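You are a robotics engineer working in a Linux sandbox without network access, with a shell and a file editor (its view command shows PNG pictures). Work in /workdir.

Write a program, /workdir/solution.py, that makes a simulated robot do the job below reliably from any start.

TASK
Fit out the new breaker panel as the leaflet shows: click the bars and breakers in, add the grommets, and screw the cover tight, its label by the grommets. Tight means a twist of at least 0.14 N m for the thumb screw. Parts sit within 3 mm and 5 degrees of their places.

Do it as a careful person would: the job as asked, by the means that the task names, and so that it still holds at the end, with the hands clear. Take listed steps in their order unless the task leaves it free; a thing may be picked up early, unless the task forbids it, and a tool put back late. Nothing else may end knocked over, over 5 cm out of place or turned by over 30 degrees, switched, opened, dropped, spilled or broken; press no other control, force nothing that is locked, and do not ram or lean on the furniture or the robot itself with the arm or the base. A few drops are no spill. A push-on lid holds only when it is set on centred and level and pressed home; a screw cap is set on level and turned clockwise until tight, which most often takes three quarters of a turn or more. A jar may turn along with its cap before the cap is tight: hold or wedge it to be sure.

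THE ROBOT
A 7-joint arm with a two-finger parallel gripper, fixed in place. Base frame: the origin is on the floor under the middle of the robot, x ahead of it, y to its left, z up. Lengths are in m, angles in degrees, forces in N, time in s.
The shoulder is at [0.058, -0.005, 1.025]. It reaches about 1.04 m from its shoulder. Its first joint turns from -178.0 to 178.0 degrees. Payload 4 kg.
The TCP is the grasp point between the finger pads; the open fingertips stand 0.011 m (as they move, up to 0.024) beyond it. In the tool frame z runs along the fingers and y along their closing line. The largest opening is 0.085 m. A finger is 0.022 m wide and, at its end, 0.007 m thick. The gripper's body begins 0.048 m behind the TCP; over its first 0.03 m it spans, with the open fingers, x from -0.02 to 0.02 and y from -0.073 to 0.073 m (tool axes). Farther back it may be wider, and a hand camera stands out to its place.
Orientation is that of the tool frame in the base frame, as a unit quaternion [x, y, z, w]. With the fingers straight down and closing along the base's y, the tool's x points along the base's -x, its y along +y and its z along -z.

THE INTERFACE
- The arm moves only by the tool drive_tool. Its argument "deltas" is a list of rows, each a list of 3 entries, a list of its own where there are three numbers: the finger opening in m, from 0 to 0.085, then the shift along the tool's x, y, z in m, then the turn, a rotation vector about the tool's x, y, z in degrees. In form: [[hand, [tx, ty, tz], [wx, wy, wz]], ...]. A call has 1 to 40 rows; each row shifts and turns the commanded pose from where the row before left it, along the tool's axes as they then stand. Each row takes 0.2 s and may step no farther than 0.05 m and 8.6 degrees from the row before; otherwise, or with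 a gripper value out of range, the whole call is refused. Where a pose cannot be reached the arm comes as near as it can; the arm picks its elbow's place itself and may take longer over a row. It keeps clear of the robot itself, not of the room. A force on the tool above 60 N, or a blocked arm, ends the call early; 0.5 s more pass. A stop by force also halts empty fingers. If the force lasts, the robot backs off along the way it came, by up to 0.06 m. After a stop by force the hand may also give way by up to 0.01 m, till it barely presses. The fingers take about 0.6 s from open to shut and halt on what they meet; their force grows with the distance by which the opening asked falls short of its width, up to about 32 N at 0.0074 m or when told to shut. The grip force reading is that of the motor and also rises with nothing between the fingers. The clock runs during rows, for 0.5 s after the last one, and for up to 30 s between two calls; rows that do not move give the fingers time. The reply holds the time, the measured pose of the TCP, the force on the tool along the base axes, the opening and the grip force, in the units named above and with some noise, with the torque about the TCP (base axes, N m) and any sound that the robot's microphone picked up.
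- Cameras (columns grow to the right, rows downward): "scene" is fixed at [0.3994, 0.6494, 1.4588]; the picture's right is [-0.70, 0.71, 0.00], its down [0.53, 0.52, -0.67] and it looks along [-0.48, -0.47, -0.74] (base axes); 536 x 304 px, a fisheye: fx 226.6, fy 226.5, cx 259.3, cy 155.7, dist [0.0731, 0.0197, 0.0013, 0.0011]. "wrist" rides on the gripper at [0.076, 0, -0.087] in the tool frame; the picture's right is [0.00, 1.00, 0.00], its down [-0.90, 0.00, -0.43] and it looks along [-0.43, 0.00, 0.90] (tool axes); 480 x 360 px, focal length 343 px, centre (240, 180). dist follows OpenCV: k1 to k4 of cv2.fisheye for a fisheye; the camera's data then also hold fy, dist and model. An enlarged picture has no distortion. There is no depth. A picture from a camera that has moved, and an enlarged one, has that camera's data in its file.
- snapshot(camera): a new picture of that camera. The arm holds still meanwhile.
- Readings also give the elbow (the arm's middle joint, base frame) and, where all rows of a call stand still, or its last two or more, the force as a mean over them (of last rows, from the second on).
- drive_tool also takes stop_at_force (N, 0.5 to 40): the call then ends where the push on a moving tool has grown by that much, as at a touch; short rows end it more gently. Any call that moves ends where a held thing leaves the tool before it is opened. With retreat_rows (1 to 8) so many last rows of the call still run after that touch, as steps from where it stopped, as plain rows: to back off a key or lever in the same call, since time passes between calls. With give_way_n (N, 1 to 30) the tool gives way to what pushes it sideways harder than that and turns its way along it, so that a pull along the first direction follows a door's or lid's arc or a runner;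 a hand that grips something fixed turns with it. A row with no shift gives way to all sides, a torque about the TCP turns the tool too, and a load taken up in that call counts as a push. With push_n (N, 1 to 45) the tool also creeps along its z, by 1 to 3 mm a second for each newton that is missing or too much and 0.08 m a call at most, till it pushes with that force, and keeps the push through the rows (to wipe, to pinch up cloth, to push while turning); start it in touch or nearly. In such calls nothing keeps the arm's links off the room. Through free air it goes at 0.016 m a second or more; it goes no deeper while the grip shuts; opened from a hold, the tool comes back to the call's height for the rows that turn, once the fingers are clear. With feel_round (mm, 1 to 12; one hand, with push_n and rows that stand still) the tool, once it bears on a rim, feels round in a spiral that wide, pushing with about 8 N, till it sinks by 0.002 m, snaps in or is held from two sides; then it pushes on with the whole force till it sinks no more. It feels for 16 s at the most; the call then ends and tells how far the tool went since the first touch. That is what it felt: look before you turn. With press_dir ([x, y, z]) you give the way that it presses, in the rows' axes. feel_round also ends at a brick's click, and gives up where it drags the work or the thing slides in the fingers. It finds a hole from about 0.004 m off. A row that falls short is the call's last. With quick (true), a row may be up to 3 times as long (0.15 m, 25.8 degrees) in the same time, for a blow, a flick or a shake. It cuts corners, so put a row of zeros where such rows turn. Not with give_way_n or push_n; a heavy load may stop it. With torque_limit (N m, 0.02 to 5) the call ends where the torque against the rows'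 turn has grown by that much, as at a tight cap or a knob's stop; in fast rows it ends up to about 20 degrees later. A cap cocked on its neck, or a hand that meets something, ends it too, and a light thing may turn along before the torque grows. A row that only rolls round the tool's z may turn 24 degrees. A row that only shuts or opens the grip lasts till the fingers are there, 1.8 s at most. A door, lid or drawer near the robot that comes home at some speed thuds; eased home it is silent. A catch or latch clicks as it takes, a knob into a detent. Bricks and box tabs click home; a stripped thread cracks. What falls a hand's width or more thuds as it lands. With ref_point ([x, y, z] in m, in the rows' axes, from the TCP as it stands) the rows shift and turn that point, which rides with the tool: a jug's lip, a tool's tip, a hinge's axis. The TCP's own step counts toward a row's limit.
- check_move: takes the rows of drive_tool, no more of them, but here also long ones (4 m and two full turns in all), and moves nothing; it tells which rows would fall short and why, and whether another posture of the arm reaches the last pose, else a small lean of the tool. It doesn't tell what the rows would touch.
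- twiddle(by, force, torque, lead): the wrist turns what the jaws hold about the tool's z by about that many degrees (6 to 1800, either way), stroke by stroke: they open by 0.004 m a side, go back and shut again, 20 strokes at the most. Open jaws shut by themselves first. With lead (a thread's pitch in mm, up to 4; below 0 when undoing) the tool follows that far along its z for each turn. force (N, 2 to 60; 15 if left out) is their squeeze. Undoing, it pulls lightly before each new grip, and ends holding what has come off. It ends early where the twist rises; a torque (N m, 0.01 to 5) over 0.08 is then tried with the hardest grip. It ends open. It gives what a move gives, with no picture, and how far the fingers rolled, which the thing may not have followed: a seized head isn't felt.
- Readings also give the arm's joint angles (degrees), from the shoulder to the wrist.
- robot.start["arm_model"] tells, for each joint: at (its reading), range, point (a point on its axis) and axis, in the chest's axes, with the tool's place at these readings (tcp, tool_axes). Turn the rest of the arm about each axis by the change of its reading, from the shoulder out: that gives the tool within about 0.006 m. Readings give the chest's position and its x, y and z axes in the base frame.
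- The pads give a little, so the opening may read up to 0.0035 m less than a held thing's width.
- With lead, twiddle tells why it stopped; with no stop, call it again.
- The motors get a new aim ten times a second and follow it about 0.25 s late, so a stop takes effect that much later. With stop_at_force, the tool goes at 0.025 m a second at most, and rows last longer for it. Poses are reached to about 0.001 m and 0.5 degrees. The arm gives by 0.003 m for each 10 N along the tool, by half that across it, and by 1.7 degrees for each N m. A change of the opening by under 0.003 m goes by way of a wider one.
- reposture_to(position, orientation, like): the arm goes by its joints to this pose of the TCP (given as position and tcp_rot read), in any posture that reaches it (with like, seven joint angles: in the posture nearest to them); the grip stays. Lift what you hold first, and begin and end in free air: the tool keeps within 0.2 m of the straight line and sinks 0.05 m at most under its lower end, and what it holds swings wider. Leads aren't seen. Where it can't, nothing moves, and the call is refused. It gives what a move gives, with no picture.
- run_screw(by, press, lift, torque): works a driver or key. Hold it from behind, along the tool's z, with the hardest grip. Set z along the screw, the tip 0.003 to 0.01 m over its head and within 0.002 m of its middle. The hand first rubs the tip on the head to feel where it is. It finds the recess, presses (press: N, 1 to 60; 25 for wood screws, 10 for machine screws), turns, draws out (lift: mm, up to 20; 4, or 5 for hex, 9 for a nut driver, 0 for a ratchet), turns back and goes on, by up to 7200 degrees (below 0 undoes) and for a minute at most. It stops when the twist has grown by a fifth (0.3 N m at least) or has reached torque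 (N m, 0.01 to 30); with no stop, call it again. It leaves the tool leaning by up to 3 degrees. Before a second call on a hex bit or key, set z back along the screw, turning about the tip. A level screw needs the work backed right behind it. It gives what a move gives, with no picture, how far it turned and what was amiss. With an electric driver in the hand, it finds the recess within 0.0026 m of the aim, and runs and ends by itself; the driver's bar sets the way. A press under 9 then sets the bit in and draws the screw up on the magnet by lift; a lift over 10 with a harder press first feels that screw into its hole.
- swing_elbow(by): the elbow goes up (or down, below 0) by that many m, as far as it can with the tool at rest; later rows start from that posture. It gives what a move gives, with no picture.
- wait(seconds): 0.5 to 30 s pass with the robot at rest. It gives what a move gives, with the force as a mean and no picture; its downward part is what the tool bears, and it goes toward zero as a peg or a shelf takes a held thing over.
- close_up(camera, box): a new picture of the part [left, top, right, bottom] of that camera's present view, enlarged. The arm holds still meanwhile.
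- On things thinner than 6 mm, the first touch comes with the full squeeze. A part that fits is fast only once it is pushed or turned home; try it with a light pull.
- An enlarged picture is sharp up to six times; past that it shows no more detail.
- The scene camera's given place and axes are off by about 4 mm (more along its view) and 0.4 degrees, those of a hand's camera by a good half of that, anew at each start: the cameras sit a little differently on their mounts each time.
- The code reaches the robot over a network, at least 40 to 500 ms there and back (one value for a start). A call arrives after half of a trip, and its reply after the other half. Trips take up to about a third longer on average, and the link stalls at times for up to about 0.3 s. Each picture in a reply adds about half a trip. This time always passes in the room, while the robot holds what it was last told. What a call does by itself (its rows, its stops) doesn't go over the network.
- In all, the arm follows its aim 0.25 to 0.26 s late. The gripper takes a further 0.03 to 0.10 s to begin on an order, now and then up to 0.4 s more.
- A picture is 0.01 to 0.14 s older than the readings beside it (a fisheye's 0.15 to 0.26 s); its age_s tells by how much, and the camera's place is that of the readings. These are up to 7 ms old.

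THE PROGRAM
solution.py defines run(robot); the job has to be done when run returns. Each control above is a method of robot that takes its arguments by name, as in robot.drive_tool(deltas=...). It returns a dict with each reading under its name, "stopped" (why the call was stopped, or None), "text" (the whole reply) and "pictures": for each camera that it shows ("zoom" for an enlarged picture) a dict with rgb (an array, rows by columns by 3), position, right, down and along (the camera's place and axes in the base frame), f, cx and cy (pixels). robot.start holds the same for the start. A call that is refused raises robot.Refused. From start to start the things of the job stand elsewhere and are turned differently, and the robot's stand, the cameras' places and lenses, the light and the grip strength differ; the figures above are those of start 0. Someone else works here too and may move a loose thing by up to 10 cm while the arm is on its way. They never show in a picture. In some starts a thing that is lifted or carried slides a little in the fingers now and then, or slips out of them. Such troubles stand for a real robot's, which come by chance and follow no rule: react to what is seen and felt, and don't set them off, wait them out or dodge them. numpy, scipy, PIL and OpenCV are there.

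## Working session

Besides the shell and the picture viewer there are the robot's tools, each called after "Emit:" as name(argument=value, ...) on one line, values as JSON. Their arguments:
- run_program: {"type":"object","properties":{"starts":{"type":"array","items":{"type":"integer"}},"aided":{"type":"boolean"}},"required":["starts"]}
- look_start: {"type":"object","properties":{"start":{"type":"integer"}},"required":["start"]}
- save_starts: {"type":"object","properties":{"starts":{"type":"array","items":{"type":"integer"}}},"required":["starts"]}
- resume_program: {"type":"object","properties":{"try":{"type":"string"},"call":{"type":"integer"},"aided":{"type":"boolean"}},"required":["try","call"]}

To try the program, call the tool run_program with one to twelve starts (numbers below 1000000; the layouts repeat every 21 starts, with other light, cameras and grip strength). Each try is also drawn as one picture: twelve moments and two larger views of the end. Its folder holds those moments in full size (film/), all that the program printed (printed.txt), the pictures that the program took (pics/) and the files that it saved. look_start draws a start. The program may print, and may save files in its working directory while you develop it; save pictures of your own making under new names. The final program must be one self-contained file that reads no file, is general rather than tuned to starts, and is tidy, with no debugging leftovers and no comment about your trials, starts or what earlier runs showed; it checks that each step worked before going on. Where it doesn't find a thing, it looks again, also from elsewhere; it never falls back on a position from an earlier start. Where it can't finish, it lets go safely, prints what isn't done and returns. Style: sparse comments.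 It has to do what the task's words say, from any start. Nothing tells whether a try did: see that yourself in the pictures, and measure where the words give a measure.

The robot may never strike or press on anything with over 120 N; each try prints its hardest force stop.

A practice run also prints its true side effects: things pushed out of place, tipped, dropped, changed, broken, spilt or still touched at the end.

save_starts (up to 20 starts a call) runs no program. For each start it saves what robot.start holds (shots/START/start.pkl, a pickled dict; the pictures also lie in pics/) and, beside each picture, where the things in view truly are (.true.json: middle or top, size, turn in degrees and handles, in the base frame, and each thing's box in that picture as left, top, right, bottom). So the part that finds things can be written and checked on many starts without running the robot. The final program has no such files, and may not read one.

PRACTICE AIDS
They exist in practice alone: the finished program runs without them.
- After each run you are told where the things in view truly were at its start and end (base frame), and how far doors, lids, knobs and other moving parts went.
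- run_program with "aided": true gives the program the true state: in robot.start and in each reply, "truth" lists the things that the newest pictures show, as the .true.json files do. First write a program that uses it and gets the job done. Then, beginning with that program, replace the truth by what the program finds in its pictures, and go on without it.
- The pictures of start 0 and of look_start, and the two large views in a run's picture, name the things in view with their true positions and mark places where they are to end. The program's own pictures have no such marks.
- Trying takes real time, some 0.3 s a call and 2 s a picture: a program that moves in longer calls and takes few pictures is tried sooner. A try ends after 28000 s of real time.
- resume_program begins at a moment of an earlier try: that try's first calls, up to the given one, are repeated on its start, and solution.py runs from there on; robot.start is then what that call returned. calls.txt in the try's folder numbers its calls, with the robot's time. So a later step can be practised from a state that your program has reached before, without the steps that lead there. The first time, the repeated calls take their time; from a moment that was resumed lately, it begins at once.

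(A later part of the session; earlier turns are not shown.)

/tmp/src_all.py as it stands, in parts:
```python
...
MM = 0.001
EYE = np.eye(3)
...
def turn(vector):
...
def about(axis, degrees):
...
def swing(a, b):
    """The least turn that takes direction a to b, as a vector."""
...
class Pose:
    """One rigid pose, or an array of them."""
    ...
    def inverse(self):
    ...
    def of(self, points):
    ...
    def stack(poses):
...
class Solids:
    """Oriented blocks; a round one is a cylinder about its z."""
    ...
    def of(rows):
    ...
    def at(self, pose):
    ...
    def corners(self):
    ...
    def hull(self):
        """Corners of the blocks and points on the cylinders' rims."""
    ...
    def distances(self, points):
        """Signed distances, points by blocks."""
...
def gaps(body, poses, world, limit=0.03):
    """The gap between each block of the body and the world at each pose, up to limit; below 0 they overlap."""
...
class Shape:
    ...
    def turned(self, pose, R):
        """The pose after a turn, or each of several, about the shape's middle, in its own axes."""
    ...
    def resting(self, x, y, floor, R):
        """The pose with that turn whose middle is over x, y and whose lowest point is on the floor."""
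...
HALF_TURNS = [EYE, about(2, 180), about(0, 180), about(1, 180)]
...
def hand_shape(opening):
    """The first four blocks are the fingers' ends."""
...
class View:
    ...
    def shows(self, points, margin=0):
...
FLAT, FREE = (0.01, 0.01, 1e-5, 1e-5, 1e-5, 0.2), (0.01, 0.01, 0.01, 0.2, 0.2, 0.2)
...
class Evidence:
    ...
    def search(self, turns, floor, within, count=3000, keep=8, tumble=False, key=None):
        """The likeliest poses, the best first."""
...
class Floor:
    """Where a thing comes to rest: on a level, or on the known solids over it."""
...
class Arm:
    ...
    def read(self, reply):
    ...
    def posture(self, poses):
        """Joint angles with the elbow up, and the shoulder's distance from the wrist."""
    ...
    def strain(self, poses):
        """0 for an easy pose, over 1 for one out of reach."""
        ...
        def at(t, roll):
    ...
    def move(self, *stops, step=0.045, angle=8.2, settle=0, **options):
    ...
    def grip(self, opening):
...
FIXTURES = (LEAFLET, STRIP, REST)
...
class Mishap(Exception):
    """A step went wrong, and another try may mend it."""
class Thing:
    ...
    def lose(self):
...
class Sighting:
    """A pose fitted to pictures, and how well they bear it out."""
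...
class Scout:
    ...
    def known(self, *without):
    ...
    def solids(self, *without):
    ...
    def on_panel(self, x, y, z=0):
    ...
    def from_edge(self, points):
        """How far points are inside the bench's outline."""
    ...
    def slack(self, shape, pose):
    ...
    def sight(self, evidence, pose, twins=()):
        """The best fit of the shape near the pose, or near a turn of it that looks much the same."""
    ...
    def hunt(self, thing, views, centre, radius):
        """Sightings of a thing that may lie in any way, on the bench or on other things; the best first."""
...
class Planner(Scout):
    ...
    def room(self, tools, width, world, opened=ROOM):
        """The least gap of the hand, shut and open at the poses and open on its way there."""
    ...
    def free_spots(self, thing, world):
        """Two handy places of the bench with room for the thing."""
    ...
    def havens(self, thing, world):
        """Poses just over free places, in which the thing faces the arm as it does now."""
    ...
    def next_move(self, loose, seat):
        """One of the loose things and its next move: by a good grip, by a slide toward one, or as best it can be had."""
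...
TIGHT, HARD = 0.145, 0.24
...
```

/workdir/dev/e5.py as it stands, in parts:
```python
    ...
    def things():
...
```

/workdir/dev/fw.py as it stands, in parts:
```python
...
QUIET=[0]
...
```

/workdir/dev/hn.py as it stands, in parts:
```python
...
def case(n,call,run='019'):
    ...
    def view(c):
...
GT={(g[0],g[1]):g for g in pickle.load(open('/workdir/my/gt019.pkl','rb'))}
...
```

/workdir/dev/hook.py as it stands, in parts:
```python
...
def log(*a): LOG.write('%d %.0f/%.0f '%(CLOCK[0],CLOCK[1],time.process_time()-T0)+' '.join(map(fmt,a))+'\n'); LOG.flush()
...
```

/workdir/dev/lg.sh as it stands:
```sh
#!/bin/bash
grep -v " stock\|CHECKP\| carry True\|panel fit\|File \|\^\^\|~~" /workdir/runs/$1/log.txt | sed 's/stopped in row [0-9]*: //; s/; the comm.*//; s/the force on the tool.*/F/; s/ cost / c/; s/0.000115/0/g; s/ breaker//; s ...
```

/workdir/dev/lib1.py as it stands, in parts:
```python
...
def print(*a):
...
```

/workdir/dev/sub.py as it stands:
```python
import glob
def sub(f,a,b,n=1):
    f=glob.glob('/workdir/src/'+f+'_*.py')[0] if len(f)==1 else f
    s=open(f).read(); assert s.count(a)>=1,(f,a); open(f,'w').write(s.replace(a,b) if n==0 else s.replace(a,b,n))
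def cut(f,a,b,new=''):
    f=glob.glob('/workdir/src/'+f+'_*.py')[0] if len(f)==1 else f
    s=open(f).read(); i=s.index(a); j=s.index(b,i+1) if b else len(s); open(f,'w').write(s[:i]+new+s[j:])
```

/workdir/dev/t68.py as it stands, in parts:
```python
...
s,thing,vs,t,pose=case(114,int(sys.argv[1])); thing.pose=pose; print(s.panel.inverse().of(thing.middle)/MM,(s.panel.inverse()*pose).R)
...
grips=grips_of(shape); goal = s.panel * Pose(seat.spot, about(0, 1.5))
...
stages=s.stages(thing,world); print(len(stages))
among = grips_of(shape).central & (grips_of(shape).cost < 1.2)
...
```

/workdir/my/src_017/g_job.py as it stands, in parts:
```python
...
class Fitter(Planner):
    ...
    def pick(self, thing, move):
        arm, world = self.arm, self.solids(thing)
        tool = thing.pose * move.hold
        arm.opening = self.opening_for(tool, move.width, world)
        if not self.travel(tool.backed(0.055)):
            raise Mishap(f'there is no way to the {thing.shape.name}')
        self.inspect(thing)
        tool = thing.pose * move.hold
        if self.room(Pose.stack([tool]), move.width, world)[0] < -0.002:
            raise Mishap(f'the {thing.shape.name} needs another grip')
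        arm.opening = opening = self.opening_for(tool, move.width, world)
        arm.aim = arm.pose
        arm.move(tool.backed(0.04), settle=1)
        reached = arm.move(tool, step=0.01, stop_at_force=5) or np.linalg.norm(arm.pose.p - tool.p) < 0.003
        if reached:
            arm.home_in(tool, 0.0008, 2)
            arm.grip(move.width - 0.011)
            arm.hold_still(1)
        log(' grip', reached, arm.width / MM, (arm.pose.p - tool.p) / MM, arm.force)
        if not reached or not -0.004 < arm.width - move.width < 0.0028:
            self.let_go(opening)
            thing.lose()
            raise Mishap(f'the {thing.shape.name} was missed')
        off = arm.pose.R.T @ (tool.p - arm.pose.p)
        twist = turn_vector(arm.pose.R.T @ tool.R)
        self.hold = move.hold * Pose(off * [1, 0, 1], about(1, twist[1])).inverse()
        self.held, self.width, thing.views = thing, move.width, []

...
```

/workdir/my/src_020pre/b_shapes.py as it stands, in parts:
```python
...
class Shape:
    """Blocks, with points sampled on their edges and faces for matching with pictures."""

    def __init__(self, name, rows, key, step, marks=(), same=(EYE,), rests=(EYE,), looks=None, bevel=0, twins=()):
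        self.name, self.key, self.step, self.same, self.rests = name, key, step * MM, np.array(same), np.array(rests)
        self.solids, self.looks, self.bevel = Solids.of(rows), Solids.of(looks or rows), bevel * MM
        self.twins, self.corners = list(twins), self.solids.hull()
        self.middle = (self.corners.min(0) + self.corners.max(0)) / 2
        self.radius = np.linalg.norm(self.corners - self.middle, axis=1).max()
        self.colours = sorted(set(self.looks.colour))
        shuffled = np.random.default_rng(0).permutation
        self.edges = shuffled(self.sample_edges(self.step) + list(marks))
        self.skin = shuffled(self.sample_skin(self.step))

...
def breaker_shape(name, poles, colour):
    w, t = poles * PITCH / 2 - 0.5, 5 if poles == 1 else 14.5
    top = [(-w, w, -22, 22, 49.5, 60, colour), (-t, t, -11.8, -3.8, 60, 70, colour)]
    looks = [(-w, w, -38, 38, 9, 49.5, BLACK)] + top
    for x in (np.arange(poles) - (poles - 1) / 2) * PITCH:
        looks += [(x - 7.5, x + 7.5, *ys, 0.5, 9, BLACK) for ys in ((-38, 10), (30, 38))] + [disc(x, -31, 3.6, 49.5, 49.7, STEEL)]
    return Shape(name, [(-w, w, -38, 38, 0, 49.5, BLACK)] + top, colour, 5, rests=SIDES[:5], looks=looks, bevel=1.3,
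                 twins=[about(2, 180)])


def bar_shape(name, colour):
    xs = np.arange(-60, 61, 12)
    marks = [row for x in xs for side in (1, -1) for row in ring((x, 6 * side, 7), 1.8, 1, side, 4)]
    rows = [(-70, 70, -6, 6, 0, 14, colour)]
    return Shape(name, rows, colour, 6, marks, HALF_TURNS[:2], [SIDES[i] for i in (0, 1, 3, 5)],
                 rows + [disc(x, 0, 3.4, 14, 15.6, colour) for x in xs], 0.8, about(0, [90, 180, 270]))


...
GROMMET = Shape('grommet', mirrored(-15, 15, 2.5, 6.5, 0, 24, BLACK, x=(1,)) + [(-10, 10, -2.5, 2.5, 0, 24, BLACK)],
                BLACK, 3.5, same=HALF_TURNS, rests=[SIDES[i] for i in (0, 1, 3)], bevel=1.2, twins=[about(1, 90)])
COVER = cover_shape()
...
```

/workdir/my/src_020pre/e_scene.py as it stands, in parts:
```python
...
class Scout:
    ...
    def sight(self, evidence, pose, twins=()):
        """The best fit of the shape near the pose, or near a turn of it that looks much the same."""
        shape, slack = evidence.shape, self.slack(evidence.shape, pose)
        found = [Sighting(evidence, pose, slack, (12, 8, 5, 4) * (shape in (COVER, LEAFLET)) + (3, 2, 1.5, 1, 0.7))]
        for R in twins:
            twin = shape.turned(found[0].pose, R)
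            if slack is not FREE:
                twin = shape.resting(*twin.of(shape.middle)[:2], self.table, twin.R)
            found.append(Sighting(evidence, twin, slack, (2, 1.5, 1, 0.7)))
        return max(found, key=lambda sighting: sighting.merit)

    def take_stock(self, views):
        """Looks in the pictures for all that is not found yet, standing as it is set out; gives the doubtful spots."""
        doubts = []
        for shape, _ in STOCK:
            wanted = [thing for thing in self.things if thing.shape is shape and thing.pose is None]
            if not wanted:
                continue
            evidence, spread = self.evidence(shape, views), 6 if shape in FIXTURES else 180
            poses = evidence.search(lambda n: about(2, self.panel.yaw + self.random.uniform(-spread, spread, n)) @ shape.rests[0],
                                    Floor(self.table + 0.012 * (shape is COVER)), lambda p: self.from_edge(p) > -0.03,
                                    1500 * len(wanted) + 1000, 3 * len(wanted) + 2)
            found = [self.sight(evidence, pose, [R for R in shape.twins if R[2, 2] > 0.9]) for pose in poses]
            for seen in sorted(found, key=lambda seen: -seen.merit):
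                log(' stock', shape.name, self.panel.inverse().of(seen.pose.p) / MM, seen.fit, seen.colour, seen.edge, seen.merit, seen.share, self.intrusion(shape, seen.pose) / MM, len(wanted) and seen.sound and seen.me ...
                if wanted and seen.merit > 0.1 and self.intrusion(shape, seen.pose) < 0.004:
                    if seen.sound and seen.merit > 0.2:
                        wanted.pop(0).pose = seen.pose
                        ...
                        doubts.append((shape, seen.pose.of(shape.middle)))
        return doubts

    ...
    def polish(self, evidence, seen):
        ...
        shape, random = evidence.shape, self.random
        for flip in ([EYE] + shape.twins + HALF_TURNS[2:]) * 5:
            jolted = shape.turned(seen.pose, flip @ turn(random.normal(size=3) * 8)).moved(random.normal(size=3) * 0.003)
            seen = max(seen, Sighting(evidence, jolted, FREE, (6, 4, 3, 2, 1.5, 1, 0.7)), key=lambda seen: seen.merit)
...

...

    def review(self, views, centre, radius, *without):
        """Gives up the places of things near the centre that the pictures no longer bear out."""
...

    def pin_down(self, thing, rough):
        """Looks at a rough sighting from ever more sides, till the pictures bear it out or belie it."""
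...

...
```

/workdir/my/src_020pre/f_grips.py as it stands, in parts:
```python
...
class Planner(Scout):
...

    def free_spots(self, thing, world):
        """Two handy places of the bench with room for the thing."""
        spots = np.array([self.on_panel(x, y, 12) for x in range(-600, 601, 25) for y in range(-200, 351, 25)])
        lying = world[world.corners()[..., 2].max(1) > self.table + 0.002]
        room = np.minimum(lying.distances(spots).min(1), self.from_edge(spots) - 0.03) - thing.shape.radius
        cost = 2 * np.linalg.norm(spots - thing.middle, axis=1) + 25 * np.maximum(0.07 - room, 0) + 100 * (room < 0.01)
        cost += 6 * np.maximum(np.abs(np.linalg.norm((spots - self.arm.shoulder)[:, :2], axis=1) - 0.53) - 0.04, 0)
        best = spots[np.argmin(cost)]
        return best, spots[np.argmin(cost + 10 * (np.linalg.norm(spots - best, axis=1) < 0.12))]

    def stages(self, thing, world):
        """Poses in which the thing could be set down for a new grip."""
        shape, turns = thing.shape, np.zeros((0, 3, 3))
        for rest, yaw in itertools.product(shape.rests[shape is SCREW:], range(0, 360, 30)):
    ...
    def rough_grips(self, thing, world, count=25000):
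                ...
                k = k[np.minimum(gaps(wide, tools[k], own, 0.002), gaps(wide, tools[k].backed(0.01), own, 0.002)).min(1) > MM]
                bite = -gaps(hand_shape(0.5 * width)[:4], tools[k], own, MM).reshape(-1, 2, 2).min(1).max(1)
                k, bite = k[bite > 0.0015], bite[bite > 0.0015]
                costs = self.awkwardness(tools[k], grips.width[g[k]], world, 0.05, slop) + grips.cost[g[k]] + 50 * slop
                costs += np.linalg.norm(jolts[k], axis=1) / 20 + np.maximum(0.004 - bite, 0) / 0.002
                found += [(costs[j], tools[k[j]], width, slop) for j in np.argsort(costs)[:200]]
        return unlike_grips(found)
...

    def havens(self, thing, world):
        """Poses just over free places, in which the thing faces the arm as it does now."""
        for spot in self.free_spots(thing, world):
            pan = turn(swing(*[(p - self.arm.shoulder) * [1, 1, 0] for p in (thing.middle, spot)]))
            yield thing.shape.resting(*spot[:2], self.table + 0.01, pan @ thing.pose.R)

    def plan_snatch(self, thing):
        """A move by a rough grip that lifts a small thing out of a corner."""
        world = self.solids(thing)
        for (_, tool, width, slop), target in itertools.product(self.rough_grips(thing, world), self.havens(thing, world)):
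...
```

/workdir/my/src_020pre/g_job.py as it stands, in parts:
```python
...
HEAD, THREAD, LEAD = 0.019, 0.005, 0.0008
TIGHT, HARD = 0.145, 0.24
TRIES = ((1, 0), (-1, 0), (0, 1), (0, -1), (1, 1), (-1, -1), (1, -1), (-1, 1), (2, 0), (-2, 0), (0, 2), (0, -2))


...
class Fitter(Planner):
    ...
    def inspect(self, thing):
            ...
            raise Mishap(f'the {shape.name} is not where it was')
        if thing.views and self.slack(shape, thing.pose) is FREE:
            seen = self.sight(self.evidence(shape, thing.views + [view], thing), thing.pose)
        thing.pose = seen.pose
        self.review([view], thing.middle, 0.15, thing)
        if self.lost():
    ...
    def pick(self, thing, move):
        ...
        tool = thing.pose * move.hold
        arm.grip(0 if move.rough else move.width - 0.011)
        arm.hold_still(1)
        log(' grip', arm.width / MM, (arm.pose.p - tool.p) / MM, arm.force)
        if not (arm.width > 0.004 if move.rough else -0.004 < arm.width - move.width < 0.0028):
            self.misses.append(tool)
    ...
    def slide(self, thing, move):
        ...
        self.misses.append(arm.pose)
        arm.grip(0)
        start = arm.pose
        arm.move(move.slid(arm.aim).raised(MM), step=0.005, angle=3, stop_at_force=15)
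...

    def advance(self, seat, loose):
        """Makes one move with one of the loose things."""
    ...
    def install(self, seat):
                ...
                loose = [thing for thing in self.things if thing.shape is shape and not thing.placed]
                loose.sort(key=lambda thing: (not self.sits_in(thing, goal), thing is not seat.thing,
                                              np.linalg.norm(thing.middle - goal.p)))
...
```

```bash
cd /workdir/dev; cat >> t68.py <<'E'
print('YY')
k=13; print(s.panel.inverse().of(stages.p[k])/MM, np.linalg.norm((stages.p[k]-s.arm.shoulder)[:2]),s.arm.shoulder)
g=np.nonzero((grips.poses.R[:,0,2]>0.999)&grips.central&(grips.cost<0.2))[0]
tools=stages[k]*grips.poses[g]
print(s.arm.posture(tools)[0][:3],s.arm.strain(tools),s.room(tools,0.012,world),tools.R[:,2,2], among[g])
E
OMP_NUM_THREADS=1 python3 t68.py 130 | sed -n '/YY/,$p' | cut -c1-400
```

```text
YY
[-448.18  206.76   69.6 ] 0.8646882814116169 [ 0.06 -0.    1.02]
[[ 54.52  79.33   0.     0.    -0.   100.67 -24.52]
 [ 54.52  79.2    0.     0.    -0.   100.8  -24.52]
 [ 54.52  79.07   0.     0.    -0.   100.93 -24.52]] [5.81 5.82 5.83 5.85 5.86 5.87 5.89 5.81 5.82 5.83 5.85 5.86 5.87 5.89 5.78 5.8  5.81 5.82 5.83 5.85 5.86 5.87 5.78 5.8  5.81 5.82 5.83 5.85 5.86 5.87] [0.01 0.01 0.01 0.01 0.01 0.01 0.01 0.01 0.01 0.01 0.01 0.01 0.01 0.01 0.01 0.01 0.01 0.01 0.01 0.01 0.01 0.01 0.01 0.01 0.01 0.01 0.01 0.01 0.01 0.01] [-1. -1. -1. -1. -1. -1. -1. -1. -1. -1. -1
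```

```bash
cd /workdir/dev; python3 - <<'E'
from sub import *
cut('f','    def free_spots','    def stages','''    def free_spots(self, thing, world):
        """Handy places of the bench: two with room for the thing all round, and a tighter one."""
        spots = np.array([self.on_panel(x, y, 12) for x in range(-600, 601, 25) for y in range(-200, 351, 25)])
        lying = world[world.corners()[..., 2].max(1) > self.table + 0.002]
        room = np.minimum(lying.distances(spots).min(1), self.from_edge(spots) - 0.03)
        cost = 2 * np.linalg.norm(spots - thing.middle, axis=1)
        cost += 6 * np.maximum(np.abs(np.linalg.norm((spots - self.arm.shoulder)[:, :2], axis=1) - 0.53) - 0.04, 0)
        for need, weight in (thing.shape.radius, 25), (thing.shape.radius, 25), (0.02, 10):
            best = spots[np.argmin(cost + weight * np.maximum(0.07 + need - room, 0) + 100 * (room < need + 0.01))]
            cost += 10 * (np.linalg.norm(spots - best, axis=1) < 0.12)
            yield best

''')
cut('f','    def havens','    def plan_snatch','''    def havens(self, thing, world):
        """Poses just over free places, in which the thing faces the arm as it does now."""
        for spot in self.free_spots(thing, world):
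            pan = turn(swing(*[(p - self.arm.shoulder) * [1, 1, 0] for p in (thing.middle, spot)]))
            pose = thing.shape.resting(*spot[:2], self.table + 0.01, pan @ thing.pose.R)
            if gaps(thing.shape.solids, Pose.stack([pose]), world).min() > 0.008:
                yield pose

''')
sub('f',"bite = -gaps(hand_shape(0.5 * width)[:4], tools[k], own, MM)","bite = -gaps(hand_shape(width - 0.008)[:4], tools[k], own, MM)")
sub('f',"np.maximum(0.004 - bite, 0) / 0.002\n                found","np.maximum(0.0035 - bite, 0) / 0.001\n                found")
# twins as poses
sub('b',"""        self.twins, self.corners = list(twins), self.solids.hull()
        self.middle = (self.corners.min(0) + self.corners.max(0)) / 2
""","""        self.corners = self.solids.hull()
        self.middle = (self.corners.min(0) + self.corners.max(0)) / 2
        self.twins = [self.turned(Pose([shift * MM, 0, 0]), R) for shift, R in twins]
""")
sub('b','''    """Blocks, with points sampled on their edges and faces for matching with pictures."""''','''    """Blocks, with points sampled on their edges and faces for matching with pictures.
    same are its symmetries, rests the turns in which it can lie, twins the shifts and turns that look much alike."""''')
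sub('b',"twins=[about(2, 180)])","twins=[(0, about(2, 180))])")
sub('b',"0.8, about(0, [90, 180, 270]))","0.8,\n                 [(0, R) for R in about(0, [90, 180, 270])] + [(12, EYE), (-12, EYE)])")
sub('b',"twins=[about(1, 90)])","twins=[(0, about(1, 90))])")
sub('e','''        """The best fit of the shape near the pose, or near a turn of it that looks much the same."""''','''        """The best fit of the shape near the pose, or near one of its twins."""''')
sub('e',"""        for R in twins:
            twin = shape.turned(found[0].pose, R)
""","""        for twin in [found[0].pose * twin for twin in twins]:
""")
sub('e',"[R for R in shape.twins if R[2, 2] > 0.9]","[twin for twin in shape.twins if twin.R[2, 2] > 0.9]")
sub('e',"""        for flip in ([EYE] + shape.twins + HALF_TURNS[2:]) * 5:
            jolted = shape.turned(seen.pose, flip @ turn(random.normal(size=3) * 8))""","""        for flip in ([shape.turned(Pose(), R) for R in [EYE] + HALF_TURNS[2:]] + shape.twins) * 5:
            jolted = shape.turned(seen.pose * flip, turn(random.normal(size=3) * 8))""")
sub('g',"""        if thing.views and self.slack(shape, thing.pose) is FREE:
            seen = self.sight(self.evidence(shape, thing.views + [view], thing), thing.pose)
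        thing.pose = seen.pose
""","""        if thing.last is not None or thing.views:
            thing.views.append(view)
            evidence = self.evidence(shape, thing.views, thing)
            steady, best = self.sight(evidence, thing.pose), self.sight(evidence, thing.pose, shape.twins)
            log(' twins', steady.merit, best.merit)
            if best.merit > steady.merit + 0.02 * len(thing.views):
                thing.pose = best.pose
                raise Mishap(f'the {shape.name} lies otherwise than it seemed')
            if len(thing.views) > 1 and self.slack(shape, thing.pose) is FREE:
                seen = steady
        thing.pose = seen.pose
""")
sub('g',"arm.grip(0 if move.rough else move.width - 0.011)","arm.grip(move.width - 0.011)")
sub('g',"if not (arm.width > 0.004 if move.rough else -0.004 < arm.width - move.width < 0.0028):","if not -0.004 - 0.002 * move.rough < arm.width - move.width < (0.02 if move.rough else 0.0028):")
sub('g',"        arm.grip(0)\n        start = arm.pose","        arm.grip(move.width - 0.007)\n        start = arm.pose")
E
grep -n "twins" ../src/*.py | cut -c1-190
```

```text
../src/b_shapes.py:16:    same are its symmetries, rests the turns in which it can lie, twins the shifts and turns that look much alike."""
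../src/b_shapes.py:18:    def __init__(self, name, rows, key, step, marks=(), same=(EYE,), rests=(EYE,), looks=None, bevel=0, twins=()):
../src/b_shapes.py:23:        self.twins = [self.turned(Pose([shift * MM, 0, 0]), R) for shift, R in twins]
../src/b_shapes.py:140:                 twins=[(0, about(2, 180))])
../src/b_shapes.py:165:                BLACK, 3.5, same=HALF_TURNS, rests=[SIDES[i] for i in (0, 1, 3)], bevel=1.2, twins=[(0, about(1, 90))])
../src/e_scene.py:252:    def sight(self, evidence, pose, twins=()):
../src/e_scene.py:253:        """The best fit of the shape near the pose, or near one of its twins."""
../src/e_scene.py:256:        for twin in [found[0].pose * twin for twin in twins]:
../src/e_scene.py:273:            found = [self.sight(evidence, pose, [twin for twin in shape.twins if twin.R[2, 2] > 0.9]) for pose in poses]
../src/e_scene.py:317:        for flip in ([shape.turned(Pose(), R) for R in [EYE] + HALF_TURNS[2:]] + shape.twins) * 5:
../src/e_scene.py:334:            return [self.sight(evidence, shape.levelled(pose, self.table) or pose, shape.twins) for pose in poses]
../src/e_scene.py:368:            found.append(self.sight(self.evidence(shape, views, thing), rough.pose, shape.twins))
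../src/g_job.py:93:            steady, best = self.sight(evidence, thing.pose), self.sight(evidence, thing.pose, shape.twins)
../src/g_job.py:94:            log(' twins', steady.merit, best.merit)
```

```bash
cd /workdir/dev; ./lg.sh 019_start117 | grep -v "hunt\|review\|^[0-9 /]*$" | tail -32 | cut -c1-200; tail -5 ../runs/019_start117/printed.txt; ls ../runs/019_start117
```

```text
456 965/301  lower [-0.8 0.2 -1.1] [-0.3 -0.8 0.6]  F
459 969/301 move blue final c0.821 w 0.044 hold [6.0 0.0 71.4] [0 0 -1.0] lean 0 0
461 972/302  inspect blue 0.828 0.789 0.554 [-0.464 -0.959 0] -0.0389
467 979/302  grip 44.2 [0.688 -0.341 -0.306] [0.010 -0.330 0.1]
470 987/302  in hand blue 0.745 0.784 [0.7 -0.0 -2.4] [0 0.230 0.002]
473 992/302  lower [0.1 1.1 -0.3] [-1.0 0.4 8.0] snap 
477 997/302  verify 0.92 0.168 0.678 [-0.210 0.519 -0.716] [-0.394 0.255 -0.305]
477 997/302 FILLED 9
477 997/303 move yellow final c1.08 w 0.044 hold [6.0 0.0 71.4] [0 0 -1.0] lean 0 0
479 1001/303  inspect yellow 0.85 0.829 0.629 [-0.108 -0.408 0] 0.264
485 1008/303  grip 43.7 [0.015 -0.077 0.494] [-0.090 0.170 0.8]
486 1016/303 FORCED
486 1016/303  DROP yellow [100.6 1.5 142.0] 0.0745 
487 1018/303 MISHAP the yellow slipped out of the fingers
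496 1034/316 VERDICT yellow OK 1.81 [63.1 21.8 110.7] 30 calls 9
496 1034/320 move yellow [-300.0 -50.0 -0.4] c4.78 w 0.018 hold [0.0 -13.8 53.9] [0 0.5 -0.866] lean 1.85 30
498 1046/320  inspect yellow 0.926 0.395 0.589 [0.014 0.298 0] -0.0061
502 1052/320  grip 18 [-0.161 0.438 -0.559] [-0.040 -0.010 0.120]
505 1058/320  in hand yellow 0.66 0.728 [-0.3 0.1 -9.1] [-0.001 -0.122 -0.001]
508 1062/320  lower [-1.3 -0.2 -0.8] [-0.1 0.1 -0.4]  F
511 1066/321 move yellow final c0.747 w 0.044 hold [6.0 0.0 71.4] [0 0 -1.0] lean 0 0
513 1070/321  inspect yellow 0.854 0.824 0.56 [-1.1 0.5 -0.0] -0.108
518 1076/321  grip 44.2 [-0.269 -0.341 0.394] [-0.140 0.170 0.380]
521 1084/322  in hand yellow 0.684 0.748 [-0.9 -0.0 -2.4] [-0.001 0.079 0.001]
526 1091/322  lower [-1.2 1.4 -0.3] [0.8 1.5 8.5] snap 
530 1095/322  verify 0.929 -0.013 0.729 [-0.261 0.064 -0.774] [-0.296 0.014 0.249]
530 1095/322 FILLED 10
530 1095/327 slide blue 49 0.076 0.004 [2.4 2.5 2.7 2.7 2.7] 0.283 from [-178.5 105.1 2.3] [-21.2 -21.2 0.0] [0.066 0.152 -0.986] to [-216.7 90.3 8.6] -1.68e-14
532 1104/327  inspect blue 0.92 0.811 0.47 [-0.462 0.084 0] 0.29
537 1111/327  slid 0.3 [-2.4 -6.2 -0.6] [-0.6 -0.9 -1.0] the held thing left th
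553 1145/353 VERDICT blue BAD 999 [-182.5 152.2 8.7] 90 calls 13
561 1167/370 HELPED False
Stopped: truth did not help.
Not done: blue breaker not fitted, grommet not fitted, grommet not fitted, grommet not fitted, cover not fitted, thumb screw not fitted, thumb screw not fitted, thumb screw not fitted, thumb screw not fitted.
calls.txt
film
film.png
keep.pkl
log.txt
notes.pkl
pics
printed.txt
solution.py
start.pkl
```

```bash
cd /workdir/dev; ./lg.sh 019_start117 | grep -n "VERDICT\|MISHAP\|slid\|snatch" | cut -c1-170; cat t65.py; OMP_NUM_THREADS=1 python3 t65.py 019_start117 "[532,541,543,545,547,549]"
```

```text
7:43 111/60 MISHAP the neutral bar slipped out of the fingers
35:52 131/78 VERDICT neutral bar OK 1.5 [-67.0 -1.0 28.7] 179 calls 9
37:52 131/83 MISHAP the neutral bar was not reached
51:88 207/113 slide ground bar 29 0.012 0.004 [2.2 2.2 2.6 2.8 3.3] 0.0911 from [-113.5 -126.2 8.7] [-42.4 -42.4 0.0] [-0.075 0.415 -0.907] to [-107.5 -160.6 6.6] -3.83e-
53:95 245/114  slid 12.5 [-42.3 -42.7 1.0] [0.1 0.3 3.4] 
82:107 271/132 VERDICT ground bar OK 1.78 [-107.0 -156.0 7.7] 0 calls 9
88:117 297/134 MISHAP the ground bar slipped out of the fingers
115:126 316/152 VERDICT ground bar OK 1.48 [-33.4 -153.0 5.7] 90 calls 9
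147:204 476/173 MISHAP the double slipped out of the fingers
168:213 494/189 VERDICT double OK 0.629 [-23.1 -2.4 55.7] 0 calls 9
183:238 540/195 MISHAP the red slipped out of the fingers
204:247 558/212 VERDICT red OK 2.14 [-231.2 99.1 8.7] 90 calls 9
223:291 648/222 MISHAP the blue slipped out of the fingers
245:300 665/238 VERDICT blue OK 1.51 [-196.6 112.6 8.7] 90 calls 9
263:329 722/243 MISHAP the yellow slipped out of the fingers
284:338 739/258 VERDICT yellow OK 1.72 [-37.4 72.6 65.7] 61 calls 9
321:418 889/275 MISHAP the blue slipped out of the fingers
344:427 907/292 VERDICT blue OK 1.8 [-23.2 52.8 67.7] 103 calls 9
367:487 1018/303 MISHAP the yellow slipped out of the fingers
390:496 1034/316 VERDICT yellow OK 1.81 [63.1 21.8 110.7] 30 calls 9
403:530 1095/327 slide blue 49 0.076 0.004 [2.4 2.5 2.7 2.7 2.7] 0.283 from [-178.5 105.1 2.3] [-21.2 -21.2 0.0] [0.066 0.152 -0.986] to [-216.7 90.3 8.6] -1.68e-14
405:537 1111/327  slid 0.3 [-2.4 -6.2 -0.6] [-0.6 -0.9 -1.0] the held thing left th
431:553 1145/353 VERDICT blue BAD 999 [-182.5 152.2 8.7] 90 calls 13
exec(open('/workdir/dev/fw.py').read())
r=sys.argv[1]; pf=picfiles('/workdir/runs/'+r); ims=[]
for c in eval(sys.argv[2]):
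    c=min(pf,key=lambda k:abs(k-c)); im=cv2.resize(loadpic(pf[c])['rgb'],(600,450),interpolation=cv2.INTER_CUBIC); cv2.putText(im,str(c),(3,24),0,.9,(0,255,0)); ims.append(im)
save(tile(ims,3))
```

View /workdir/my/m.png

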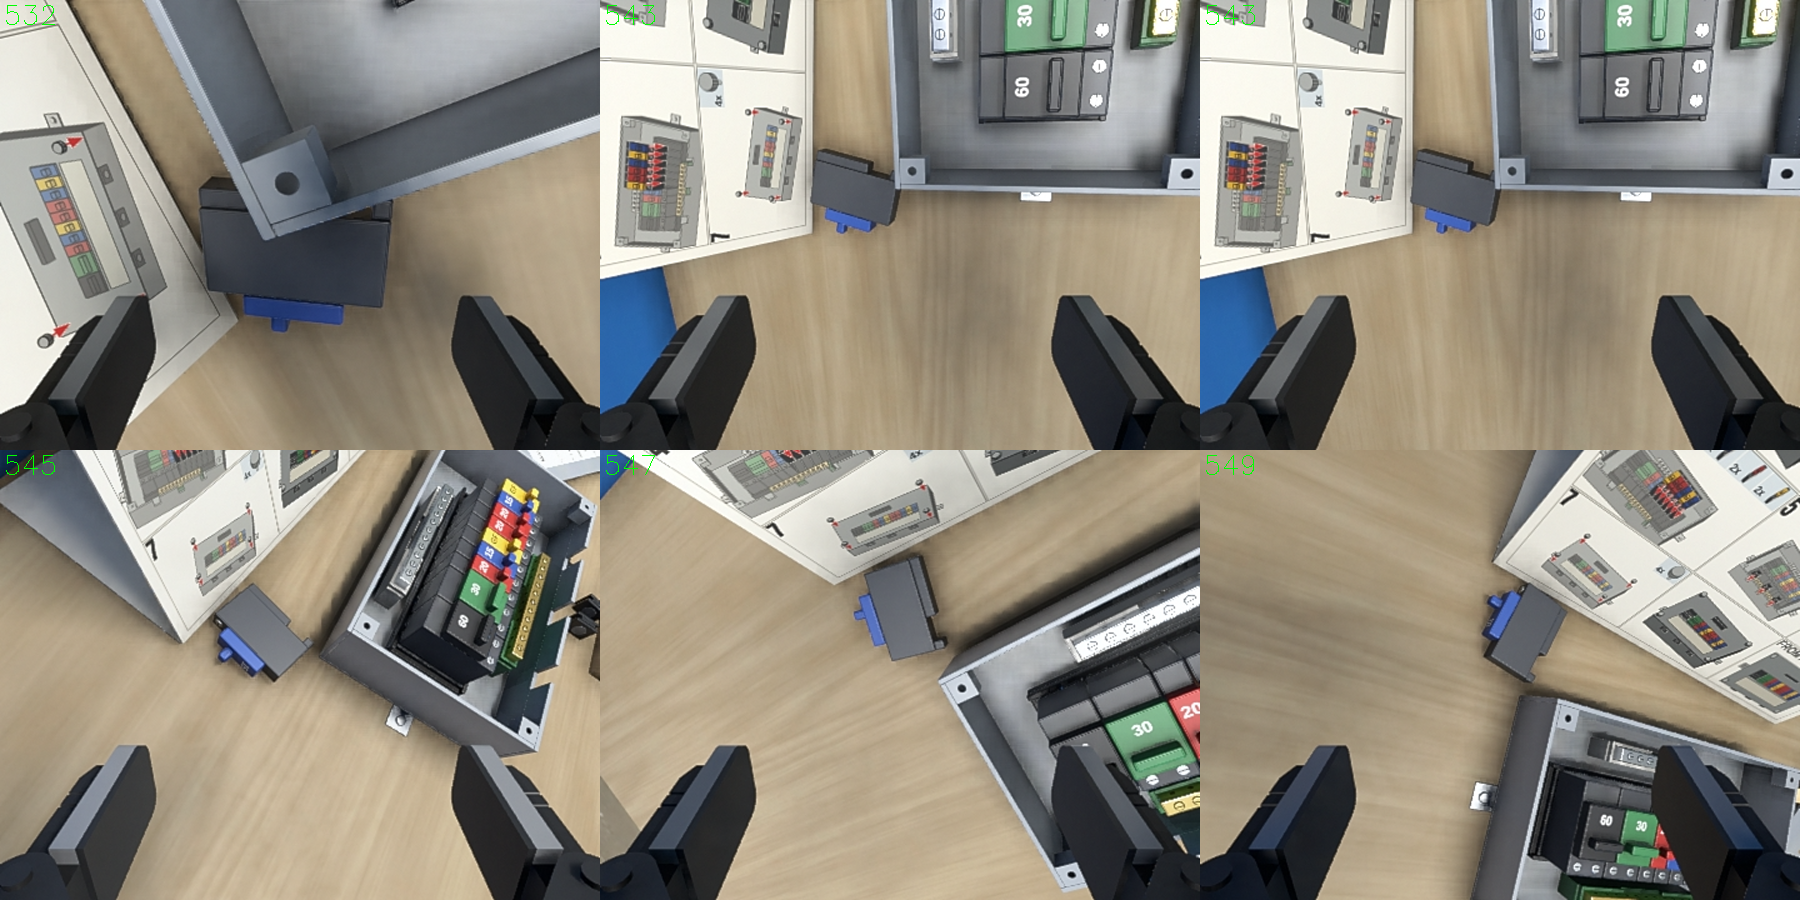

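```bash
cd /workdir/dev; python3 - <<'E'
from sub import *
cut('e','    def review','    def pin_down','''    def follow_fixture(self, thing, views):
        """Fits a fixture anew where it may have been pushed."""
        evidence = self.evidence(thing.shape, views, thing)
        old = self.sight(evidence, thing.pose)
        log(' fixture', thing.shape.name, old.share, old.fit, old.colour, old.edge, old.merit)
        if old.share > 0.2 and not old.sound:
            poses = evidence.search(lambda n: about(2, self.random.uniform(-20, 20, n)) @ thing.pose.R, Floor(self.table),
                                    lambda p: np.linalg.norm(p - thing.middle, axis=1) < thing.shape.radius + 0.15, 6000)
            for seen in (self.sight(evidence, pose) for pose in poses[:4]):
                log('   new', (seen.pose.p - thing.pose.p) @ self.panel.R / MM, seen.share, seen.fit, seen.colour, seen.edge, seen.merit, seen.sound)
                if seen.sound and seen.merit > max(old.merit, 0) + 0.05 and np.linalg.norm(seen.pose.p - thing.pose.p) < 0.12:
                    thing.pose, old = seen.pose, seen

    def review(self, views, centre, radius, *without):
        """Gives up the places of parts near the centre that the pictures no longer bear out."""
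        for thing in self.known(*without):
            if thing.shape in FIXTURES:
                if len(views) > 1 and thing.shape.solids.at(thing.pose).distances(centre[None]).min() < radius / 2:
                    self.follow_fixture(thing, views)
            elif not thing.fast and np.linalg.norm(thing.middle - centre) < radius \\
                    and any(view.shows(thing.middle, 25) for view in views):
                seen = Sighting(self.evidence(thing.shape, views, thing), thing.pose, FLAT, (3, 2, 1.5, 1))
                log(' review', thing.shape.name, len(views), seen.share, seen.fit, seen.colour, seen.edge, (seen.pose.p - thing.pose.p) / MM)
                if seen.share > 0.2 * len(views) and (seen.fit < 0.42 and seen.edge < 0.2 or seen.lead < -0.2):
                    thing.lose()

''')
sub('g',"""                loose.sort(key""","""                loose = [thing for thing in loose if self.over_box(thing)] or loose
                loose.sort(key""")
sub('g',"    def advance(self","""    def over_box(self, thing):
        return gaps(thing.shape.solids, Pose.stack([thing.pose]), INSIDE.at(self.panel)).min() < 0

    def advance(self""")
sub('g',"TIGHT, HARD = 0.145, 0.24\n","TIGHT, HARD = 0.145, 0.24\nINSIDE = Solids.of([(-157, 157, -92, 92, 0, 200)])\n")
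E
cat > t70.py <<'E'
exec(open('/workdir/dev/hn.py').read())
s,thing,vs,t,pose=case(117,553); spot=np.r_[thing.last[:2],s.table+0.03]
print(s.panel.inverse().of(s.things[0].pose.p)/MM)
s.review(vs[:2],spot,0.25); print(s.panel.inverse().of(s.things[0].pose.p)/MM)
s.hunt(thing,vs[:2],spot,0.2)
QUIET[0]=1
for g in list(GT.values())[::3]:
    s,thing,vs,t,pose=case(g[0],g[1]); spot=np.r_[thing.last[:2],s.table+0.03]
    for x in s.known():
        if x.shape in FIXTURES and x.shape.solids.at(x.pose).distances(spot[None]).min()<0.125:
            p=x.pose.p; old=s.sight(s.evidence(x.shape,vs[:2],x),x.pose); t0=time.time(); s.follow_fixture(x,vs[:2]); print(g[:2],x.shape.name,'%.2f %.2f %.2f %.2f'%(old.share,old.fit,old.colour,old.edge),old.sound,(x.pose.p-p)/MM,'%.1fs'%(time.time()-t0))
E
OMP_NUM_THREADS=1 python3 t70.py | cut -c1-170
```

```text
[ -8.4  146.78   6.48]
 fixture leaflet 0.385 0.477 0.824 0.323 0.082
   new [-12.3 34.0 -12.9] 0.341 0.452 0.753 0.183 0.072 False
   new [0.7 56.7 -12.8] 0.332 0.571 0.817 0.63 0.11 False
   new [-32.9 19.9 -0.0] 0.332 0.432 0.61 0.175 0.0613 False
   new [-154.0 78.0 -3.0] 0.264 0.365 0.349 0.0348 0.0247 False
 review double breaker 2 0.629 0.794 0.624 0.356 [-0.576 0.293 -0.000]
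 review red breaker 2 0.377 0.835 0.621 0.421 [-0.903 0.965 -0.000]
 review blue breaker 2 0.373 0.816 0.582 0.355 [-0.945 0.951 -0.000]
 review yellow breaker 2 0.373 0.801 0.552 0.433 [-1.3 1.3 -0.0]
 review main breaker 2 0.907 0.794 0.445 0.357 [-0.250 -0.095 -0.000]
 review neutral bar 2 0.827 0.689 -0.155 0.318 [-0.926 -0.651 0.000]
[ -8.4  146.78   6.48]

    hunt blue breaker [-155.6 108.0 103.7] [0.150 0.911 0.385] [53.3 2.3 26.2 14.3 104.5] 5.23 
    hunt blue breaker [-155.4 108.0 104.3] [0.151 0.910 0.387] [52.9 2.6 26.7 14.0 105.3] 5.18 
    hunt blue breaker [-153.6 106.5 100.0] [-0.176 0.888 -0.425] [51.3 14.5 28.5 12.5 88.5] 4.42 
    hunt blue breaker [-180.4 148.4 30.6] [-0.708 -0.704 -0.058] [39.6 40.0 16.2 11.1 106.6] 9.5
(105, 839) leaflet 0.35 1.00 0.89 0.91 True [0. 0. 0.] 0.1s
(105, 1559) leaflet 0.33 0.97 0.80 0.89 True [0. 0. 0.] 0.1s
(105, 1616) leaflet 0.30 0.86 0.89 0.80 True [0. 0. 0.] 0.1s
(109, 270) leaflet 0.30 0.93 0.88 0.82 True [0. 0. 0.] 0.1s
(109, 733) cover rest 1.46 0.88 0.10 0.82 True [0. 0. 0.] 0.1s
(112, 102) screw strip 1.19 0.95 0.89 0.86 True [0. 0. 0.] 0.1s
(114, 102) screw strip 1.06 0.96 0.84 0.88 True [0. 0. 0.] 0.1s
(114, 149) screw strip 1.19 0.93 0.83 0.84 True [0. 0. 0.] 0.1s
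(117, 561) leaflet 0.38 0.48 0.82 0.32 False [0. 0. 0.] 0.5s
(124, 840) cover rest 1.39 0.77 0.01 0.70 True [0. 0. 0.] 0.1s
```

```bash
cd /workdir/dev; python3 - <<'E'
from sub import *
cut('e','    def follow_fixture','    def review','''    def follow_fixture(self, thing, views):
        """Fits a fixture anew where it may have been pushed."""
        evidence, was = self.evidence(thing.shape, views, thing), thing.pose
        best = Sighting(evidence, was, FLAT, (3, 2, 1.5, 1))
        log(' fixture', thing.shape.name, best.share, best.fit, best.colour, best.edge, best.merit)
        if best.share > 0.2 and not best.sound:
            floor = Floor(was.of(thing.shape.corners)[:, 2].min())
            for pose in evidence.search(lambda n: about(2, self.random.uniform(-20, 20, n)) @ was.R, floor,
                                        lambda p: np.linalg.norm(p - was.p, axis=1) < thing.shape.radius + 0.15, 6000):
                seen = Sighting(evidence, pose, FLAT, (12, 8, 5, 4, 3, 2, 1.5, 1))
                log('   new', (seen.pose.p - was.p) @ self.panel.R / MM, seen.share, seen.fit, seen.colour, seen.edge, seen.merit, seen.sound)
                if seen.sound and seen.merit > best.merit + 0.03 and np.linalg.norm(seen.pose.p - was.p) < 0.12:
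                    thing.pose, best = seen.pose, seen

''')
E
sed -i 's/list(GT.values())\[::3\]/[]/' t70.py; OMP_NUM_THREADS=1 python3 t70.py | cut -c1-170
```

```text
[ -8.4  146.78   6.48]
 fixture leaflet 0.385 0.218 0.311 -0.00599 -0.0472
   new [-2.0 26.6 -0.0] 0.346 0.871 0.869 0.881 0.224 True
   new [-25.9 49.2 0.0] 0.327 0.397 0.771 0.222 0.0557 False
   new [-190.9 91.8 0.0] 0.245 0.381 0.32 0.115 0.0281 False
   new [-2.6 145.9 -0.0] 0.26 0.354 0.676 0.138 0.0202 False
 review double breaker 2 0.629 0.794 0.624 0.356 [-0.576 0.293 -0.000]
 review red breaker 2 0.377 0.835 0.621 0.421 [-0.903 0.965 -0.000]
 review blue breaker 2 0.373 0.816 0.582 0.355 [-0.945 0.951 -0.000]
 review yellow breaker 2 0.373 0.801 0.552 0.433 [-1.3 1.3 -0.0]
 review main breaker 2 0.907 0.794 0.445 0.357 [-0.250 -0.095 -0.000]
 review neutral bar 2 0.827 0.689 -0.155 0.318 [-0.926 -0.651 0.000]
[-10.37 173.34   6.48]

    hunt blue breaker [-181.8 151.7 8.6] [-1.000 -0.000 -0.000] [86.6 87.7 49.6 82.7 120.1] -3.58 
    hunt blue breaker [-181.6 151.7 8.6] [-1.000 -0.000 -0.000] [85.4 88.1 49.6 81.2 119.7] -3.59 
    hunt blue breaker [-181.8 151.7 8.6] [-1.000 0.000 0.000] [86.6 87.9 49.7 80.6 115.6] -3.6 
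    hunt blue breaker [-181.8 151.7 8.6] [-1.000 -0.000 -0.000] [86.9 87.8 49.5 80.5 114.8] -3.62
```

```bash
cd /workdir/dev; export OMP_NUM_THREADS=1; cat > t71.py <<'E'
exec(open('/workdir/dev/hn.py').read())
for call in (64,130,223):
    s,thing,vs,t,pose=case(114,call); thing.pose=pose; seat=s.seats[0]; print('case',call)
    for _ in range(6):
        t0=time.time(); th,m=s.next_move([thing],seat); thing.pose=m.target; print('  %.1fs'%(time.time()-t0))
        if m.final: break
E
python3 t71.py | cut -c1-200 & (python3 t20.py "range(0,21,2)" "range(20)" > /tmp/p0.txt 2>&1); wait; grep -c "^move" /tmp/p0.txt; grep -v "final" /tmp/p0.txt | cut -c1-150
```

```text
case 64
slide neutral bar 6 0 0 [inf inf inf inf inf] inf from [-40.9 -157.3 5.5] [-1.7 21.9 0.0] [-0.002 -0.028 -1.000] to [-40.3 -108.8 5.6] -3.44
slide neutral bar 8 0 0 [14.5 16.8 inf inf inf] 10.9 from [29.7 -148.1 9.9] [-1.7 21.9 0.0] [0.417 -0.148 -0.897] to [-39.1 -125.2 5.6] 14.4
  29.3s
slide neutral bar 5 0 0 [inf inf inf inf inf] inf from [-93.6 -170.5 5.2] [-7.1 20.8 0.0] [-0.010 -0.025 -1.000] to [-41.1 -120.3 5.6] -14.4
slide neutral bar 4 0 0 [inf inf inf inf] inf from [-57.1 -157.1 5.4] [-7.1 20.8 0.0] [-0.006 -0.046 -0.999] to [-42.9 -111.5 5.6] -16
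240
LAYOUT 0
move yellow breaker [-250.0 -125.0 -0.4] cost 4.31 w 0.018 hold [0.0 0.0 54.8] [0.000 0.000 -1.000] lean 0.000115 0.000115
move red breaker [-525.0 -25.0 -0.4] cost 4.74 w 0.044 hold [5.0 0.0 73.3] [-0.259 0.000 -0.966] lean 15 15
slide cover 34 0.045 0.004 [8.0 8.7 8.9 9.2 10.3] inf from [408.3 -187.8 20.1] [-0.0 30.0 0.0] [0.676 0.207 -0.708] to [356.7 -29.8 31.1] 1.03e-14
slide cover 36 0.045 0.004 [8.0 8.8 8.9 9.2 10.4] 6.5 from [408.3 -187.8 20.1] [-70.0 -0.0 0.0] [0.676 0.207 -0.708] to [380.4 -68.1 31.1] -40
slide cover 105 0.072 0.004 [2.0 2.0 2.0 2.2 2.4] 1.08 from [296.8 -114.6 10.6] [-30.0 0.0 0.0] [0.273 0.650 -0.709] to [366.2 -102.7 31.1] -20
move cover [-400.0 -25.0 6.6] cost 6.6 w 0.008 hold [21.2 52.0 26.2] [-0.866 0.000 -0.500] lean 59.9 60
   8.9s
LAYOUT 2
move grommet [-275.0 25.0 -0.4] cost 4.09 w 0.03 hold [0.0 0.0 30.6] [0.000 0.000 -1.000] lean 0.000115 0.000115
move grommet [-250.0 75.0 -0.4] cost 6.21 w 0.03 hold [0.0 0.0 28.6] [0.000 0.000 -1.000] lean 0.000115 0.000115
move cover [-400.0 50.0 6.6] cost 4.92 w 0.008 hold [9.3 52.0 30.1] [-0.500 0.000 -0.866] lean 29.8 30
LAYOUT 4
move yellow breaker [-225.0 50.0 -0.4] cost 3.39 w 0.044 hold [-6.0 0.0 71.4] [0.000 0.000 -1.000] lean 0.000115 0.000115
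move blue breaker [-325.0 25.0 -0.4] cost 5.26 w 0.044 hold [6.7 0.0 74.4] [-0.500 0.000 -0.866] lean 30 30
move grommet [-275.0 -50.0 -0.4] cost 3.94 w 0.03 hold [0.0 0.0 32.6] [0.000 0.000 -1.000] lean 0.000115 0.000115
move grommet [100.0 -150.0 -0.4] cost 3.97 w 0.03 hold [-0.0 -5.2 31.6] [0.000 0.259 -0.966] lean 15 15
slide cover 240 0.07 0.004 [0.9 1.0 1.0 1.1 1.1] 0.184 from [359.6 -68.2 18.7] [-21.2 -21.2 0.0] [0.274 0.264 -0.925] to [337.2 -45.1 31.3] 40
move cover [-400.0 100.0 6.6] cost 4.26 w 0.008 hold [6.7 52.0 30.1] [-0.383 0.000 -0.924] lean 22.5 22.5
   8.3s
LAYOUT 6
move ground bar [-125.0 -150.0 -0.4] cost 7.48 w 0.012 hold [62.3 -0.0 31.0] [-0.259 0.000 -0.966] lean 15 15
LAYOUT 8
slide grommet 56 0.03 0.004 [1.0 1.0 1.0 1.0 1.1] 0.3 from [74.5 -114.0 7.8] [-0.0 -30.0 0.0] [-0.131 0.483 -0.866] to [72.1 -135.7 11.6] 1.17e-14
move grommet [-250.0 -100.0 -0.4] cost 3.95 w 0.03 hold [0.0 0.0 32.6] [0.000 0.000 -1.000] lean 0.000115 0.000115
   19.0s
LAYOUT 10
slide ground bar 55 0.012 0.004 [1.4 1.6 1.7 1.7 2.4] 0.224 from [-107.8 -128.1 10.3] [0.0 -30.0 0.0] [-0.252 0.323 -0.912] to [-105.6 -158.2 6.6] 4.0
   8.5s
slide grommet 58 0.03 0.008 [1.2 1.2 1.2 1.2 1.2] 5.29e-16 from [117.2 -118.2 14.0] [42.4 -42.4 0.0] [-0.029 0.302 -0.953] to [162.9 -153.7 11.6] 5.62
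   9.8s
LAYOUT 12
slide ground bar 10 0 0 [5.6 5.9 13.7 inf inf] 0.591 from [-134.5 -106.6 15.9] [10.2 -57.1 0.0] [-0.190 0.462 -0.866] to [-72.5 -135.7 6.6] 38.3
  no way 2.94 0.012 [-20.0 0.0 32.8] [15.8 41.4 0.0 104.4 -0.0 34.2 -12.4] [14.2 46.8 0.0 78.8 -0.0 54.4 -59.2] 0 0
  no way 3.39 0.012 [-20.0 0.0 32.8] [15.8 41.4 0.0 104.4 -0.0 34.2 -12.4] [10.8 49.3 0.0 73.3 -0.0 57.4 124.2] 0 0
  no way 2.94 0.012 [-20.0 0.0 32.8] [15.8 41.4 0.0 104.4 -0.0 34.2 -12.4] [14.2 46.8 0.0 78.8 -0.0 54.4 -59.2] 0 0
  no way 3.39 0.012 [-20.0 0.0 32.8] [15.8 41.4 0.0 104.4 -0.0 34.2 -12.4] [10.8 49.3 0.0 73.3 -0.0 57.4 124.2] 0 0
  no way 4.91 0.012 [-20.0 0.0 28.8] [15.8 41.9 0.0 104.5 -0.0 33.6 -12.4] [62.2 58.5 0.0 61.3 -0.0 60.2 -2.2] 0 0
  no way 4.96 0.012 [-20.0 0.0 28.8] [15.8 41.9 0.0 104.5 -0.0 33.6 -12.4] [63.1 58.9 0.0 60.3 -0.0 60.8 -33.1] 0 0
  no way 5.06 0.012 [-20.0 0.0 28.8] [15.8 41.9 0.0 104.5 -0.0 33.6 -12.4] [61.3 58.8 0.0 60.5 -0.0 60.6 28.7] 0 0
  no way 5.11 0.012 [-20.0 0.0 28.8] [15.8 41.9 0.0 104.5 -0.0 33.6 -12.4] [63.7 60.0 0.0 57.8 -0.0 62.2 -63.7] 0 0
  no way 5.22 0.012 [-20.0 0.0 28.8] [15.8 41.9 0.0 104.5 -0.0 33.6 -12.4] [60.6 59.8 0.0 58.2 -0.0 61.9 59.4] 0 0
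  no way 5.26 0.012 [-20.0 0.0 28.8] [15.8 41.9 0.0 104.5 -0.0 33.6 -12.4] [63.9 61.5 0.0 54.4 -0.0 64.1 -93.9] 0 0
slide ground bar 4 0 0 [3.6 4.0 5.8 inf] 0.0911 from [-89.6 -115.0 10.0] [43.4 -38.5 0.0] [-0.084 0.184 -0.979] to [-30.2 -174.4 6.6] -9.32
   25.1s
move grommet [-25.0 -150.0 -0.4] cost 6.96 w 0.03 hold [-0.0 -13.5 35.4] [0.000 0.500 -0.866] lean 30 30
slide cover 217 0.045 0.004 [2.2 2.4 2.5 2.5 2.8] 0.817 from [263.8 33.8 13.4] [-0.0 -70.0 0.0] [0.218 0.373 -0.902] to [394.5 -25.5 24.1] 40
LAYOUT 14
move blue breaker [-450.0 25.0 -0.4] cost 4.9 w 0.044 hold [0.0 0.0 71.4] [0.000 0.000 -1.000] lean 0.000115 0.000115
move grommet [-75.0 -175.0 -0.4] cost 6.02 w 0.03 hold [0.0 -17.3 29.3] [0.000 0.707 -0.707] lean 45 45
move grommet [-75.0 -175.0 -0.4] cost 3.92 w 0.03 hold [0.0 -5.2 31.6] [0.000 0.259 -0.966] lean 15 15
slide cover 13 0 0 [4.5 5.6 6.1 6.2 12.7] 1.7 from [265.7 16.6 12.3] [-6.0 -57.7 0.0] [0.458 0.446 -0.769] to [328.6 -30.2 25.4] 15.3
move cover [-400.0 -25.0 6.6] cost 7.18 w 0.008 hold [-31.9 52.0 28.4] [0.793 0.000 -0.609] lean 52.1 52.5
LAYOUT 16
move grommet [-275.0 -50.0 -0.4] cost 4 w 0.03 hold [0.0 0.0 32.6] [0.000 0.000 -1.000] lean 0.000115 0.000115
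LAYOUT 18
move ground bar [-525.0 -25.0 -0.4] cost 7.7 w 0.012 hold [-62.3 0.0 31.0] [0.259 0.000 -0.966] lean 15 15
LAYOUT 20
move grommet [-25.0 -150.0 -0.4] cost 4.18 w 0.03 hold [0.0 -5.2 31.6] [0.000 0.259 -0.966] lean 15 15Traceback (most recent call last):
  File "/workdir/dev/t71.py", line 5, in <module>
    t0=time.time(); th,m=s.next_move([thing],seat); thing.pose=m.target; print('  %.1fs'%(time.time()-t0))
                         ~~~~~~~~~~~^^^^^^^^^^^^^^
  File "/tmp/src_all.py", line 1708, in next_move
    raise Failure(f'there is no grip for the {seat.shape.name}')
Failure: there is no grip for the neutral bar
```

```bash
cd /workdir/dev; export OMP_NUM_THREADS=1; python3 t65.py 019_start114 "[39,41,58,60,62,64]"
```

```text
(no output)
```

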